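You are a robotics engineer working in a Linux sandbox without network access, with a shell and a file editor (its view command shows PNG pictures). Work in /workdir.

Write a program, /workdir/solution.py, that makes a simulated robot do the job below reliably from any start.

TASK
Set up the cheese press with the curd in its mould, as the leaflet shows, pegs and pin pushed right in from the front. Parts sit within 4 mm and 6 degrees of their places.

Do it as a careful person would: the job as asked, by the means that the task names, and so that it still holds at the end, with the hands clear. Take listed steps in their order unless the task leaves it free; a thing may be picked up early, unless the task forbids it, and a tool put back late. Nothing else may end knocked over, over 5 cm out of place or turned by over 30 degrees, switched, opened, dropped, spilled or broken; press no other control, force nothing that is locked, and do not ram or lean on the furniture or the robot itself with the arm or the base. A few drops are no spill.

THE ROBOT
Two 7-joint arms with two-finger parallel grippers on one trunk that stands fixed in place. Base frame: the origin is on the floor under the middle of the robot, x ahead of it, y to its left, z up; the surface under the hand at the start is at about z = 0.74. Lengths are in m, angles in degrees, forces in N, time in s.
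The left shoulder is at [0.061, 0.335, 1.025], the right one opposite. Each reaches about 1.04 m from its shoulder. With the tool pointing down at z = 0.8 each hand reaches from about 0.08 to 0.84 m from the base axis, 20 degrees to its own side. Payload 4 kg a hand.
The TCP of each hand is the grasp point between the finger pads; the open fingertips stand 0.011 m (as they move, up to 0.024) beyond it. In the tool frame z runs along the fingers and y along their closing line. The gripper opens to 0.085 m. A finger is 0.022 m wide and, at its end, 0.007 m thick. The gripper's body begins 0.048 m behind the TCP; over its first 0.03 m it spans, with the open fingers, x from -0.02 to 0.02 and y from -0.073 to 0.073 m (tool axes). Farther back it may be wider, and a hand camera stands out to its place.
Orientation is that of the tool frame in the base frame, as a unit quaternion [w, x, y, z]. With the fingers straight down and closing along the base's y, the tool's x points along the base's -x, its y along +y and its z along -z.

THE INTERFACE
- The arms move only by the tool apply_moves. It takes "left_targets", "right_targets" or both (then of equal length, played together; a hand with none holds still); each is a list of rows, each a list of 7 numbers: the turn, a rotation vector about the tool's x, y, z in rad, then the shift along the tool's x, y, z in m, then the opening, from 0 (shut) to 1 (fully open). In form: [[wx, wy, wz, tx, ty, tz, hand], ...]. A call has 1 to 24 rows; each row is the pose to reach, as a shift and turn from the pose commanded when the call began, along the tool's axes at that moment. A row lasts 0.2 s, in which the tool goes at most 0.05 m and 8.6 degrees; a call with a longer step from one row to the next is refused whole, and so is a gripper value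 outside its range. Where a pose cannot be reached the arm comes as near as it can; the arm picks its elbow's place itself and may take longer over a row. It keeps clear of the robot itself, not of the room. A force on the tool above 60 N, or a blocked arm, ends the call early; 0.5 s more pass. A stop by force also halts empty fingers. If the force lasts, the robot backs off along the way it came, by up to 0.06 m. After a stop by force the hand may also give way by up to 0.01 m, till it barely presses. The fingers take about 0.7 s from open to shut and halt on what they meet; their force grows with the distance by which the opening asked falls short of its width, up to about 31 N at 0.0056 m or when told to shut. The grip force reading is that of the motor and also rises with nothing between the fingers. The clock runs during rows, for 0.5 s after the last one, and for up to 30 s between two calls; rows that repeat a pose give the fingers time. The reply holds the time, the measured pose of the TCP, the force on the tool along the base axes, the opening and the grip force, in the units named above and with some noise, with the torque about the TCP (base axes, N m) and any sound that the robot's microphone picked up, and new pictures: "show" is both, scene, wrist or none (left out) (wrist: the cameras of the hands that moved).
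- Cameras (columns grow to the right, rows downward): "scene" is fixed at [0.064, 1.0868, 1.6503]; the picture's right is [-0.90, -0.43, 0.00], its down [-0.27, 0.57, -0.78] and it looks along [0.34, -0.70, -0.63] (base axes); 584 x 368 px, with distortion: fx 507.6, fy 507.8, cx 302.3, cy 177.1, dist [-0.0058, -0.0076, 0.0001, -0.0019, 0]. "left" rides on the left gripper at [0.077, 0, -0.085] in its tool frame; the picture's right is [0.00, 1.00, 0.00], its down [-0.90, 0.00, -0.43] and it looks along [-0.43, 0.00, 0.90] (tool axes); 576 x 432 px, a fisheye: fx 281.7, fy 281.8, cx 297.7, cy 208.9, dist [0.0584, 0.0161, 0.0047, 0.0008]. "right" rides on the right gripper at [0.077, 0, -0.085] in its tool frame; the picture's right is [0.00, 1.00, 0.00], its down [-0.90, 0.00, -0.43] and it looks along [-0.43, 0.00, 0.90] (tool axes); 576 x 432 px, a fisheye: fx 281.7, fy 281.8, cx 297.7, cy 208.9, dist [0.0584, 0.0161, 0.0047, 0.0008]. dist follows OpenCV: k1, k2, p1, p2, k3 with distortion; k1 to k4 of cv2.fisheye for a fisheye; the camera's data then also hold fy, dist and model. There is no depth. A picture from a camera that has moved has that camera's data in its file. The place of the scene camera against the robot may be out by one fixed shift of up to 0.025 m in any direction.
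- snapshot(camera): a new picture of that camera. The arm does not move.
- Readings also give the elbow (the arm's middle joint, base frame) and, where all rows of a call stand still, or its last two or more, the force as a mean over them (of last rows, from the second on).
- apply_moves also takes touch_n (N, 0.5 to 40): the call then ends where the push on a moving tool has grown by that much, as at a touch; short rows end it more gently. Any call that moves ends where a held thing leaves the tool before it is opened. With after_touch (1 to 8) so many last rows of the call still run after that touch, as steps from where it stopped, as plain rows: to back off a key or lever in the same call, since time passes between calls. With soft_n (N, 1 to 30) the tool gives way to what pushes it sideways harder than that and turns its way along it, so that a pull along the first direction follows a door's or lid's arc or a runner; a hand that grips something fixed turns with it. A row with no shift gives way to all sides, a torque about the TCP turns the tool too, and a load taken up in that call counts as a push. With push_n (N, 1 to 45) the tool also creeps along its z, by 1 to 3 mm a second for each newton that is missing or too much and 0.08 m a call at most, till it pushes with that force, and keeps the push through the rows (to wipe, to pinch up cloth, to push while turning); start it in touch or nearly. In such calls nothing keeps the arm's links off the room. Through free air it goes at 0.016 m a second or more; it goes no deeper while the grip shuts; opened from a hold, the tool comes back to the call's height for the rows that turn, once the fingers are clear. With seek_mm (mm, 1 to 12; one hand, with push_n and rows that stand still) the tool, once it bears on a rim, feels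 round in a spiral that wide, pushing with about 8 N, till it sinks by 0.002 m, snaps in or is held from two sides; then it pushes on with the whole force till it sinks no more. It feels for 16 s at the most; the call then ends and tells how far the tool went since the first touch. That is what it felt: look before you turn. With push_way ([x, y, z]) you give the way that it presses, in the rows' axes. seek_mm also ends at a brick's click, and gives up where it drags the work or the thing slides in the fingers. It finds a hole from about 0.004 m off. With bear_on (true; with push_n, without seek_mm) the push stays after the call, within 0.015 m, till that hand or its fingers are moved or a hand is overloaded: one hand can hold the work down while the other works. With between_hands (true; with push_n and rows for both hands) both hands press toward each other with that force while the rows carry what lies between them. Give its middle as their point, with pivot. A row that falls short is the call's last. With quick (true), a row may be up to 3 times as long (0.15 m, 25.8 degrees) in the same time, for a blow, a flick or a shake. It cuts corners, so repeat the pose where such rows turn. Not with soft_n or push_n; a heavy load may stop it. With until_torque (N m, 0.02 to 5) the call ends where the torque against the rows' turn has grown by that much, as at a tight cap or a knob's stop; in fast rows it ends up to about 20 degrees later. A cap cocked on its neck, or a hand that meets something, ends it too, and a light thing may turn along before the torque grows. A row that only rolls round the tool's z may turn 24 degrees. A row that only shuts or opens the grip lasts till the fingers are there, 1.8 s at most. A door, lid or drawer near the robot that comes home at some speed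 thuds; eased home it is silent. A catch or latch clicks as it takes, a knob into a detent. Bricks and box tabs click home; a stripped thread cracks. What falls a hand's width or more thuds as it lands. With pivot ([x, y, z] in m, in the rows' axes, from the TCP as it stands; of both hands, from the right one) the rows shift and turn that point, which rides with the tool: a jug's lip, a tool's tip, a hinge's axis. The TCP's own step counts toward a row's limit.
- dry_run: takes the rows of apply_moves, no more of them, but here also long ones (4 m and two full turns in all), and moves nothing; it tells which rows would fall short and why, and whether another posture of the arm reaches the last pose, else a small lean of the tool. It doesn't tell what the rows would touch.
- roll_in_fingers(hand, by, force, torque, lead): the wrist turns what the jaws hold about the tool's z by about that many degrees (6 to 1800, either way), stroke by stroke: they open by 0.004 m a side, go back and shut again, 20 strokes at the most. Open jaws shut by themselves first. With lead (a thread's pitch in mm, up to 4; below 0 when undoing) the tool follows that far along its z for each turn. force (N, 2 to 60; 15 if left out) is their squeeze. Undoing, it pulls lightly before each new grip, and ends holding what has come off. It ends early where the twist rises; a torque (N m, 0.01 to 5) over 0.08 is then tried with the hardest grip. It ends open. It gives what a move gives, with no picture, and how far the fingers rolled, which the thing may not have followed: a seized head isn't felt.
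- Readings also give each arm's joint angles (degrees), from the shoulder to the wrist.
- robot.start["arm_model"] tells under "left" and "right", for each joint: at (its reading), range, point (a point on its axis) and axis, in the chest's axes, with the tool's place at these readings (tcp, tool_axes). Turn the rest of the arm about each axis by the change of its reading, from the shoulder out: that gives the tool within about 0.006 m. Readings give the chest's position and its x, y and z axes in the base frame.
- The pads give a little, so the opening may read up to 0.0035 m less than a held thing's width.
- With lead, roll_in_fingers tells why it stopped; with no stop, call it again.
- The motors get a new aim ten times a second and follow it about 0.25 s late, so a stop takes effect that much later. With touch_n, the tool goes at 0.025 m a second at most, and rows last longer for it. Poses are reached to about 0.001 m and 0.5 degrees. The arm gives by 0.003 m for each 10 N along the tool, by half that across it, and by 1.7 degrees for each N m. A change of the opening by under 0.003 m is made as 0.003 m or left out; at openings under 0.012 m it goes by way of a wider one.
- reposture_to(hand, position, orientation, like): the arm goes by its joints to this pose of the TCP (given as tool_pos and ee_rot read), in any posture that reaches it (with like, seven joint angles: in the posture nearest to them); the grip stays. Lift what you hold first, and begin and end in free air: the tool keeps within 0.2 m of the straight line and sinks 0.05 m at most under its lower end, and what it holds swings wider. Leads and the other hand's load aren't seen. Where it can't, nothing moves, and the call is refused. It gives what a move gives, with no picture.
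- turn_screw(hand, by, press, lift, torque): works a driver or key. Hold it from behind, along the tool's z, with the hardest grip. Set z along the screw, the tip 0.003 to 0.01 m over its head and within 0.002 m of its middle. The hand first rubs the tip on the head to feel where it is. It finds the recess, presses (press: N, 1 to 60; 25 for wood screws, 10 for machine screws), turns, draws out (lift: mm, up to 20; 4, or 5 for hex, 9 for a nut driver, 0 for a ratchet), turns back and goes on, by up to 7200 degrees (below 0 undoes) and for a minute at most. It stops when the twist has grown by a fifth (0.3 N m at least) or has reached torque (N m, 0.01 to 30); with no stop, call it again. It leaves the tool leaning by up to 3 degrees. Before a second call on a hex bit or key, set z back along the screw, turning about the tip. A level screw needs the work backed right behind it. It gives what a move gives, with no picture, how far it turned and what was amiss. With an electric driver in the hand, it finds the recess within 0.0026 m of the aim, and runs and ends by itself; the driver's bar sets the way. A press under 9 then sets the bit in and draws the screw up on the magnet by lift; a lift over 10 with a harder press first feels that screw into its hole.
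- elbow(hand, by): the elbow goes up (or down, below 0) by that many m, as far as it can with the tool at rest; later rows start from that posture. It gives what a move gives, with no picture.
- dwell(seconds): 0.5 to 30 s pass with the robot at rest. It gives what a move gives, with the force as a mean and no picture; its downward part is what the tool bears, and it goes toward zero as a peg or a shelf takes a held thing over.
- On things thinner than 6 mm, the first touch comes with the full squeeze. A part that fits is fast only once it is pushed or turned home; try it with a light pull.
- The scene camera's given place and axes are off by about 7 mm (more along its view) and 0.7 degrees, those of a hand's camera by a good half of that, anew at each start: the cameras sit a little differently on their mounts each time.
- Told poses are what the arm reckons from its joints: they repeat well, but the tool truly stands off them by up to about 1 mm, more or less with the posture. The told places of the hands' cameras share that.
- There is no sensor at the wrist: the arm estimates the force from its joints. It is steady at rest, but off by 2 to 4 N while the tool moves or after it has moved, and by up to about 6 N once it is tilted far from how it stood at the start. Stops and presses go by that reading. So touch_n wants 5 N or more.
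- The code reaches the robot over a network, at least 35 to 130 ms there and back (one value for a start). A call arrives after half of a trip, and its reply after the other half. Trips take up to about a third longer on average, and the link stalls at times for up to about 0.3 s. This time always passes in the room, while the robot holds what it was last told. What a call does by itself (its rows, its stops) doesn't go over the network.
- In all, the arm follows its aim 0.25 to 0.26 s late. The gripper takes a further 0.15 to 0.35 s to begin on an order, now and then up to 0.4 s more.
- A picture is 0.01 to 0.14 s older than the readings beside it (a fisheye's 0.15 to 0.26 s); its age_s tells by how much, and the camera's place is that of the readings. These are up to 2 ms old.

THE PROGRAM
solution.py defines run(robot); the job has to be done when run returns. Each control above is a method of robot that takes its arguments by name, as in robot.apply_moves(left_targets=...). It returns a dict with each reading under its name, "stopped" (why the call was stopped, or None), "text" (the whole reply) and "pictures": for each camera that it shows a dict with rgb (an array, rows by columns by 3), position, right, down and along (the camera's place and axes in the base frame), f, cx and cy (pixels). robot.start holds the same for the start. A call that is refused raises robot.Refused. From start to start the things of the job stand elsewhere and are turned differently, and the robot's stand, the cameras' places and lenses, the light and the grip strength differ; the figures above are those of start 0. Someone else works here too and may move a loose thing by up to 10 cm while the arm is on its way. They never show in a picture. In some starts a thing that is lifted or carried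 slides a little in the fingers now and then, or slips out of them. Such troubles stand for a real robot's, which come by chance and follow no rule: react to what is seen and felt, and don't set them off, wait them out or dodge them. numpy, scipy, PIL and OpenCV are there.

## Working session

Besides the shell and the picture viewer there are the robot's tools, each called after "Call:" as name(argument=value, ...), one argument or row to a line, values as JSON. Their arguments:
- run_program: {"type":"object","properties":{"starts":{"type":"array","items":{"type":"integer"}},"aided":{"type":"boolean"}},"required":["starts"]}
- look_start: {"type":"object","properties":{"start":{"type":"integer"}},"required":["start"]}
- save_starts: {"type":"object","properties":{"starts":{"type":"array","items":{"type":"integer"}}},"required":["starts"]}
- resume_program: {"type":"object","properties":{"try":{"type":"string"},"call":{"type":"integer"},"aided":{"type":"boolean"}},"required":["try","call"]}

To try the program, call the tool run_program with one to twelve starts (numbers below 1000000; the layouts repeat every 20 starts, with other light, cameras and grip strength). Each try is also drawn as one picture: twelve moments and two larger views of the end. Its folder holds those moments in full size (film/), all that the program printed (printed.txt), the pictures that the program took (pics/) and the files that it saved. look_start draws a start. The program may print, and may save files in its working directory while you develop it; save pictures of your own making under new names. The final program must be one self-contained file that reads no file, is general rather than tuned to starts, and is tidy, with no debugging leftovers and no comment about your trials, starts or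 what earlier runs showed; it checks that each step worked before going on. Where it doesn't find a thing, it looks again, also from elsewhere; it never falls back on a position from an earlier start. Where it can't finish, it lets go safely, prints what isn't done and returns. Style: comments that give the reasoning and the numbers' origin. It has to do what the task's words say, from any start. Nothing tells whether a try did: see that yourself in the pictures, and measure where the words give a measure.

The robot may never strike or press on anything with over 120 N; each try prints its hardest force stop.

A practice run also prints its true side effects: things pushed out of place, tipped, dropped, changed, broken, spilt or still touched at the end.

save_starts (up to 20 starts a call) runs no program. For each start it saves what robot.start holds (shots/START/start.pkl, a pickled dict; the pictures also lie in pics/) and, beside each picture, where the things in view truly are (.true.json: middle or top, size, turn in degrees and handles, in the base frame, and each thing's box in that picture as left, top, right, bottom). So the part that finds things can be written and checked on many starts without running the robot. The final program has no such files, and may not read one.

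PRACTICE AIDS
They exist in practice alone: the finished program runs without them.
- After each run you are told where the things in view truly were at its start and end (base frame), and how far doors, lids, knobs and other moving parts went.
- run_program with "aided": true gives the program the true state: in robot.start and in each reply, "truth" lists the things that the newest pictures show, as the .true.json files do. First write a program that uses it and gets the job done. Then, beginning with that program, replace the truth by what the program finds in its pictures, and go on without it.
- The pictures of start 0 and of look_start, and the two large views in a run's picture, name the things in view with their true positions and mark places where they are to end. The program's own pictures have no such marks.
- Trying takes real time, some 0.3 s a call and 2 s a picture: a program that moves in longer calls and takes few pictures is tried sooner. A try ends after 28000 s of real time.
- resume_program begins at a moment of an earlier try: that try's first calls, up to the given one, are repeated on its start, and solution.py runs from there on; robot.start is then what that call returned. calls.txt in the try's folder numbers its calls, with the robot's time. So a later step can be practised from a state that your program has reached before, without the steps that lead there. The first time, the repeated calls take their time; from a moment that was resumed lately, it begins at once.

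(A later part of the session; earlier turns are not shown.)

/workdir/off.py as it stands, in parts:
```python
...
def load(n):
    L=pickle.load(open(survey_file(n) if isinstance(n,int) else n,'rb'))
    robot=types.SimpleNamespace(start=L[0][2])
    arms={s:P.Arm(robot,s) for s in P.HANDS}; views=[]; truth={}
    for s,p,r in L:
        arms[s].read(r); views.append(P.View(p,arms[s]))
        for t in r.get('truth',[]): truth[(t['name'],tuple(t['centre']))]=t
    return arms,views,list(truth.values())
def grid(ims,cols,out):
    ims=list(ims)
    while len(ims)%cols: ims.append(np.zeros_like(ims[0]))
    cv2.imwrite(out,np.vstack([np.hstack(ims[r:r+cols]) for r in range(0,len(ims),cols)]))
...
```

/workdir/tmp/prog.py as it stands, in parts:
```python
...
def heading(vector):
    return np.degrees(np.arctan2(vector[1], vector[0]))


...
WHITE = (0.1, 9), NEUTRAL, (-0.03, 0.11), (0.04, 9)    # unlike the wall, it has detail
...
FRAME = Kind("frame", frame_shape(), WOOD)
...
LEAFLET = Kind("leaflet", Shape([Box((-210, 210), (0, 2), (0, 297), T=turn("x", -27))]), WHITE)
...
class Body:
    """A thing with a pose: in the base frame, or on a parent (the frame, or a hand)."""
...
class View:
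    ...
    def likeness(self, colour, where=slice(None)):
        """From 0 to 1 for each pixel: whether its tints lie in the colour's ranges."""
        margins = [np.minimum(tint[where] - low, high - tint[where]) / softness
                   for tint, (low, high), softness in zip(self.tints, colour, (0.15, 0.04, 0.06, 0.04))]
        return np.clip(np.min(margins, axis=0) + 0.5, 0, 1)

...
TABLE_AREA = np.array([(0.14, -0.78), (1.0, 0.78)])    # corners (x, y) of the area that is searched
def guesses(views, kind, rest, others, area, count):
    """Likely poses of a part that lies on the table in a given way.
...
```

```bash
cd /workdir; sed -i -E '239s/, axis=1\)/)/' src/a_geom.py; sed -i -E '98s/, axis=2\)/)/;111s/, axis=-1\)/)/;128s/, axis=1\)/)/;144s/, axis=2\)/)/;184s/, axis=2\)/)/' src/c_sight.py; sed -i -E '30s/, axis=1\)/)/' src/d_find.py
export OMP_NUM_THREADS=1 OPENBLAS_NUM_THREADS=1; (python3 tmp/t6.py 0 1 2 3 4 5 6 7 8 9 > tmp/o1.txt 2>&1 & sleep 2; python3 tmp/t6.py 10 11 12 13 14 15 16 17 18 19 > tmp/o2.txt 2>&1; wait); cat tmp/o1.txt tmp/o2.txt
```

```text
 0 fram 69,91/25,90 leaf 72,43/23,49 leve 75,62/45,52 bar 81,74 line 78,79 cup 65,84 foll 70,82 curd 84,74 sauc 69,89 moul 66,44/7,20 lar 82,82/10,82 pan 65,61/55,64 plun 72,75/26,28 sma 78,62/27,39 pin 73,40/52,40 peg 83,76/82,75 peg 83,76/82,75 18s
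 1 fram 69,92/25,90 leaf 77,42/33,68 leve 74,67/47,63 bar 81,73/49,74 line 81,82 cup 60,95 foll 74,84 curd 83,84 sauc 67,92 moul 74,46/21,22 lar 85,79/9,83 pan 69,57/63,61 plun 74,72/31,55 sma 81,67 pin 73,45/54,46 peg 87,83/85,82 peg 85,82/85,82 19s
 2 fram 68,92/25,88 leaf 73,41/32,50 leve 81,63/40,57 bar 84,50/41,29 line 81,78 cup 74,90 foll 72,83 curd 86,87 sauc 73,92 moul 82,42/10,15 lar 84,75/13,76 pan 74,69/63,67 plun 75,65 sma 83,67/37,26 pin 77,42/58,43 peg 85,71/84,69 peg 85,71/84,69 19s
 3 fram 70,91/21,86 leaf 85,45/32,45 leve 71,60/48,58 bar 76,72 line 80,77 cup 74,88 foll 64,83 curd 81,82 sauc 69,92 moul 82,44/9,17 lar 77,86/22,61 pan 68,68/60,64 plun 74,74/18,51 sma 76,62 pin 63,42/43,40 peg 85,67/78,77 peg 85,66/78,77 18s
 4 fram 65,90/22,89 leaf 37,60/36,58 ERR167 leve 76,63/47,62 bar 87,67/53,57 line 77,83 cup 71,80 foll 76,82 curd 84,89 sauc 61,91 moul 43,61/34,57 ERR889 lar 86,74/11,84 pan 61,64/52,58 plun 76,69/35,53 sma 82,65 pin 72,45/50,44 peg 88,73/82,79 peg 87,74/82,79 19s
 5 fram 69,89/21,87 leaf 72,45/28,57 leve 76,60/44,58 bar 82,61/52,60 line 80,79 cup 62,87 foll 69,87 curd 79,89 sauc 68,92 moul 63,47/23,18 lar 82,93/10,89 pan 70,59/57,60 plun 64,73/16,40 sma 78,73 pin 73,45/54,46 peg 81,76/75,76 peg 81,75/75,76 20s
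 6 fram 73,92/24,90 leaf 80,44/32,52 leve 82,45/42,36 bar 81,66/25,20 line 74,79 cup 71,85 foll 75,85 curd 88,86 sauc 72,90 moul 78,47/8,19 lar 83,78/12,70 pan 65,56/56,50 plun 76,76/23,54 sma 82,69/30,27 pin 77,44/57,44 peg 81,73/80,70 peg 80,71/80,70 19s
 7 fram 74,93/25,90 leaf 77,45/32,56 leve 77,61/48,55 bar 82,51/52,57 line 86,80 cup 65,95 foll 74,86 curd 83,78 sauc 59,75 moul 89,35/20,21 lar 82,79/19,67 pan 74,58/68,58 plun 76,70/22,28 sma 79,73 pin 76,39/43,39 peg 82,81/81,77 peg 82,82/81,77 19s
 8 fram 65,93/23,88 leaf 67,44/29,39 leve 70,56/42,55 bar 75,39/50,47 line 72,80 cup 49,70 foll 72,84 curd 83,87 sauc 64,84 moul 63,39/20,14 lar 80,78/17,73 pan 57,68/47,67 plun 73,71/30,34 sma 74,75 pin 67,38/60,45 peg 77,80/78,75 peg 78,75/75,79 19s
 9 fram 61,92/21,85 leaf 72,44/33,41 leve 68,57/39,52 bar 81,78/27,53 line 68,76 cup 52,84 foll 69,73 curd 81,83 sauc 59,91 moul 60,43/16,18 lar 81,84/8,77 pan 53,62/46,61 plun 73,74/21,37 sma 80,64 pin 65,43/52,44 peg 82,76/82,66 peg 80,74/82,66 19s
10 fram 66,92/21,90 leaf 66,45/27,49 leve 77,61/43,64 bar 85,70/26,14 line 74,80 cup 62,79 foll 73,79 curd 78,79 sauc 53,73 ERR4 moul 67,44/9,11 lar 82,78/20,62 pan 55,64/51,55 plun 74,75/22,75 sma 79,66/28,34 pin 72,44/46,43 peg 82,77/81,65 peg 82,77/81,65 19s
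11 fram 78,90/20,88 leaf 36,38/30,54 leve 77,62/48,52 bar 84,63/49,59 line 81,83 cup 76,87 foll 75,87 curd 85,86 sauc 48,76 moul 75,47/30,54 lar 84,82/8,83 pan 63,64/56,65 plun 78,70/44,48 sma 83,68 pin 80,49/58,50 peg 84,80/83,73 peg 82,79/83,73 19s
12 fram 63,93/24,92 leaf 80,44/39,50 leve 77,56/54,60 bar 79,75/48,68 line 80,80 cup 74,69 foll 78,83 curd 83,75 sauc 42,64 ERR6 moul 82,37/22,27 lar 84,84/17,74 pan 67,73/61,71 plun 69,70/25,38 sma 85,66 pin 74,35/52,39 peg 85,75/84,75 peg 84,75/83,74 19s
13 fram 66,91/21,79 leaf 70,47/41,49 leve 79,54/43,60 bar 88,58/55,72 line 74,85 cup 67,81 foll 77,80 curd 83,76 sauc 43,60 ERR8 moul 71,46/31,32 lar 86,81/11,79 pan 60,65/53,64 plun 78,67/35,50 sma 84,65 pin 75,41/48,40 peg 88,75/85,76 peg 85,76/86,72 18s
14 fram 67,91/22,89 leaf 78,41/33,46 leve 74,56/45,55 bar 88,65 line 80,80 cup 67,84 foll 70,86 curd 81,88 sauc 53,71 moul 76,41/5,10 lar 80,84/10,84 pan 65,59/55,59 plun 74,72/24,32 sma 81,63 pin 68,34/46,38 peg 81,76/82,68 peg 81,75/82,68 18s
15 fram 66,94/24,89 leaf 60,42/25,46 leve 74,63/45,62 bar 77,74/46,67 line 75,78 cup 61,84 foll 74,85 curd 79,78 sauc 67,87 moul 79,44/25,28 lar 79,80/15,76 pan 61,73/51,71 plun 72,74/26,37 sma 81,64 pin 71,40/46,39 peg 86,79/83,79 peg 85,77/83,79 19s
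16 fram 67,91/18,82 leaf 69,39/27,42 leve 70,57/40,52 bar 79,67 line 73,81 cup 62,80 foll 69,77 curd 81,81 sauc 61,89 moul 73,42 lar 79,80/13,78 pan 66,56/55,58 plun 72,73/21,44 sma 75,60 pin 68,37/48,36 peg 82,72/83,64 peg 82,72/83,64 18s
17 fram 67,90/26,87 leaf 65,43/30,48 leve 69,60/40,56 bar 90,64 line 68,79 cup 58,83 foll 77,85 curd 83,84 sauc 65,88 moul 66,45/20,30 lar 80,77/14,69 pan 54,66/47,65 plun 76,68/17,28 sma 76,76 pin 65,43/47,45 peg 86,73/85,71 peg 86,73/85,71 19s
18 fram 71,92/25,88 leaf 72,42/31,47 leve 78,57/44,51 bar 81,69/49,68 line 83,80 cup 77,79 foll 76,75 curd 86,71 sauc 70,84 moul 89,42/21,28 lar 81,77/22,77 pan 76,65/65,68 plun 75,72/37,60 sma 83,66 pin 73,40/52,39 peg 82,76/82,74 peg 82,74/81,73 19s
19 fram 62,90/22,89 leaf 73,48/31,53 leve 81,57/50,58 bar 81,62 line 79,79 cup 71,98 foll 72,84 curd 83,88 sauc 70,88 moul 81,50/18,15 lar 80,83/8,85 pan 68,69/56,69 plun 70,74/26,81 sma 74,65 pin 75,42/47,41 peg 82,80/84,76 peg 84,76/80,78 18s
```

```bash
cd /workdir; cat > tmp/t7.py <<'EOF'
from off import *
from prog import *
for n in (4,11,0,15):
    arms,views,truth=load(n); mounts,bs=pickle.load(open(f'tmp/world{n}.pkl','rb'))
    for s in arms: arms[s].mount.T=mounts[s]
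    frame=Body(FRAME.shape,bs[0][1],None,FRAME)
    print(n,[(T[:2,3],heading(T[:3,0])) for k,T in map(true_pose,truth) if k is LEAFLET])
    for T in guesses(views,LEAFLET,LEAFLET.rests[0],[frame],TABLE_AREA,6): print('   ',T[:2,3],round(heading(T[:3,0])))
    if n==4: grid([np.dstack([cv2.resize((v.likeness(WHITE)*255).astype(np.uint8),None,fx=.5,fy=.5)]*3) for v in views]+[cv2.resize(v.rgb[...,::-1],None,fx=.5,fy=.5) for v in views],5,'tmp/m.png')
EOF
python3 tmp/t7.py
```

```text
4 [(array([ 0.7226, -0.3881]), np.float64(-87.0))]
    [ 0.8292 -0.3566] 110
    [ 0.8442 -0.3916] 110
    [ 0.813 -0.359] 95
    [ 0.846  -0.3458] 125
    [ 0.871  -0.3808] 125
    [ 0.7767 -0.6483] -45
11 []
    [ 0.8423 -0.2269] 80
    [ 0.8342 -0.2166] 110
    [ 0.9083 -0.3083] 45
    [ 0.8023 -0.2181] 100
    [ 0.8669 -0.2539] 65
    [ 0.8442 -0.2458] 120
0 [(array([ 0.7076, -0.1836]), np.float64(-92.0))]
    [ 0.7983 -0.185 ] 90
    [ 0.7983 -0.145 ] 90
    [ 0.702 -0.179] -95
    [ 0.8223 -0.1831] 100
    [ 0.848 -0.191] 85
    [ 0.8419 -0.1761] 115
15 [(array([ 0.6779, -0.2484]), np.float64(-85.0))]
    [ 0.672 -0.246] -85
    [ 0.768 -0.219] 95
    [ 0.793 -0.246] 85
    [ 0.8119 -0.2411] 115
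    [ 0.8973 -0.3189] 50
    [ 0.8323 -0.2281] 100
```

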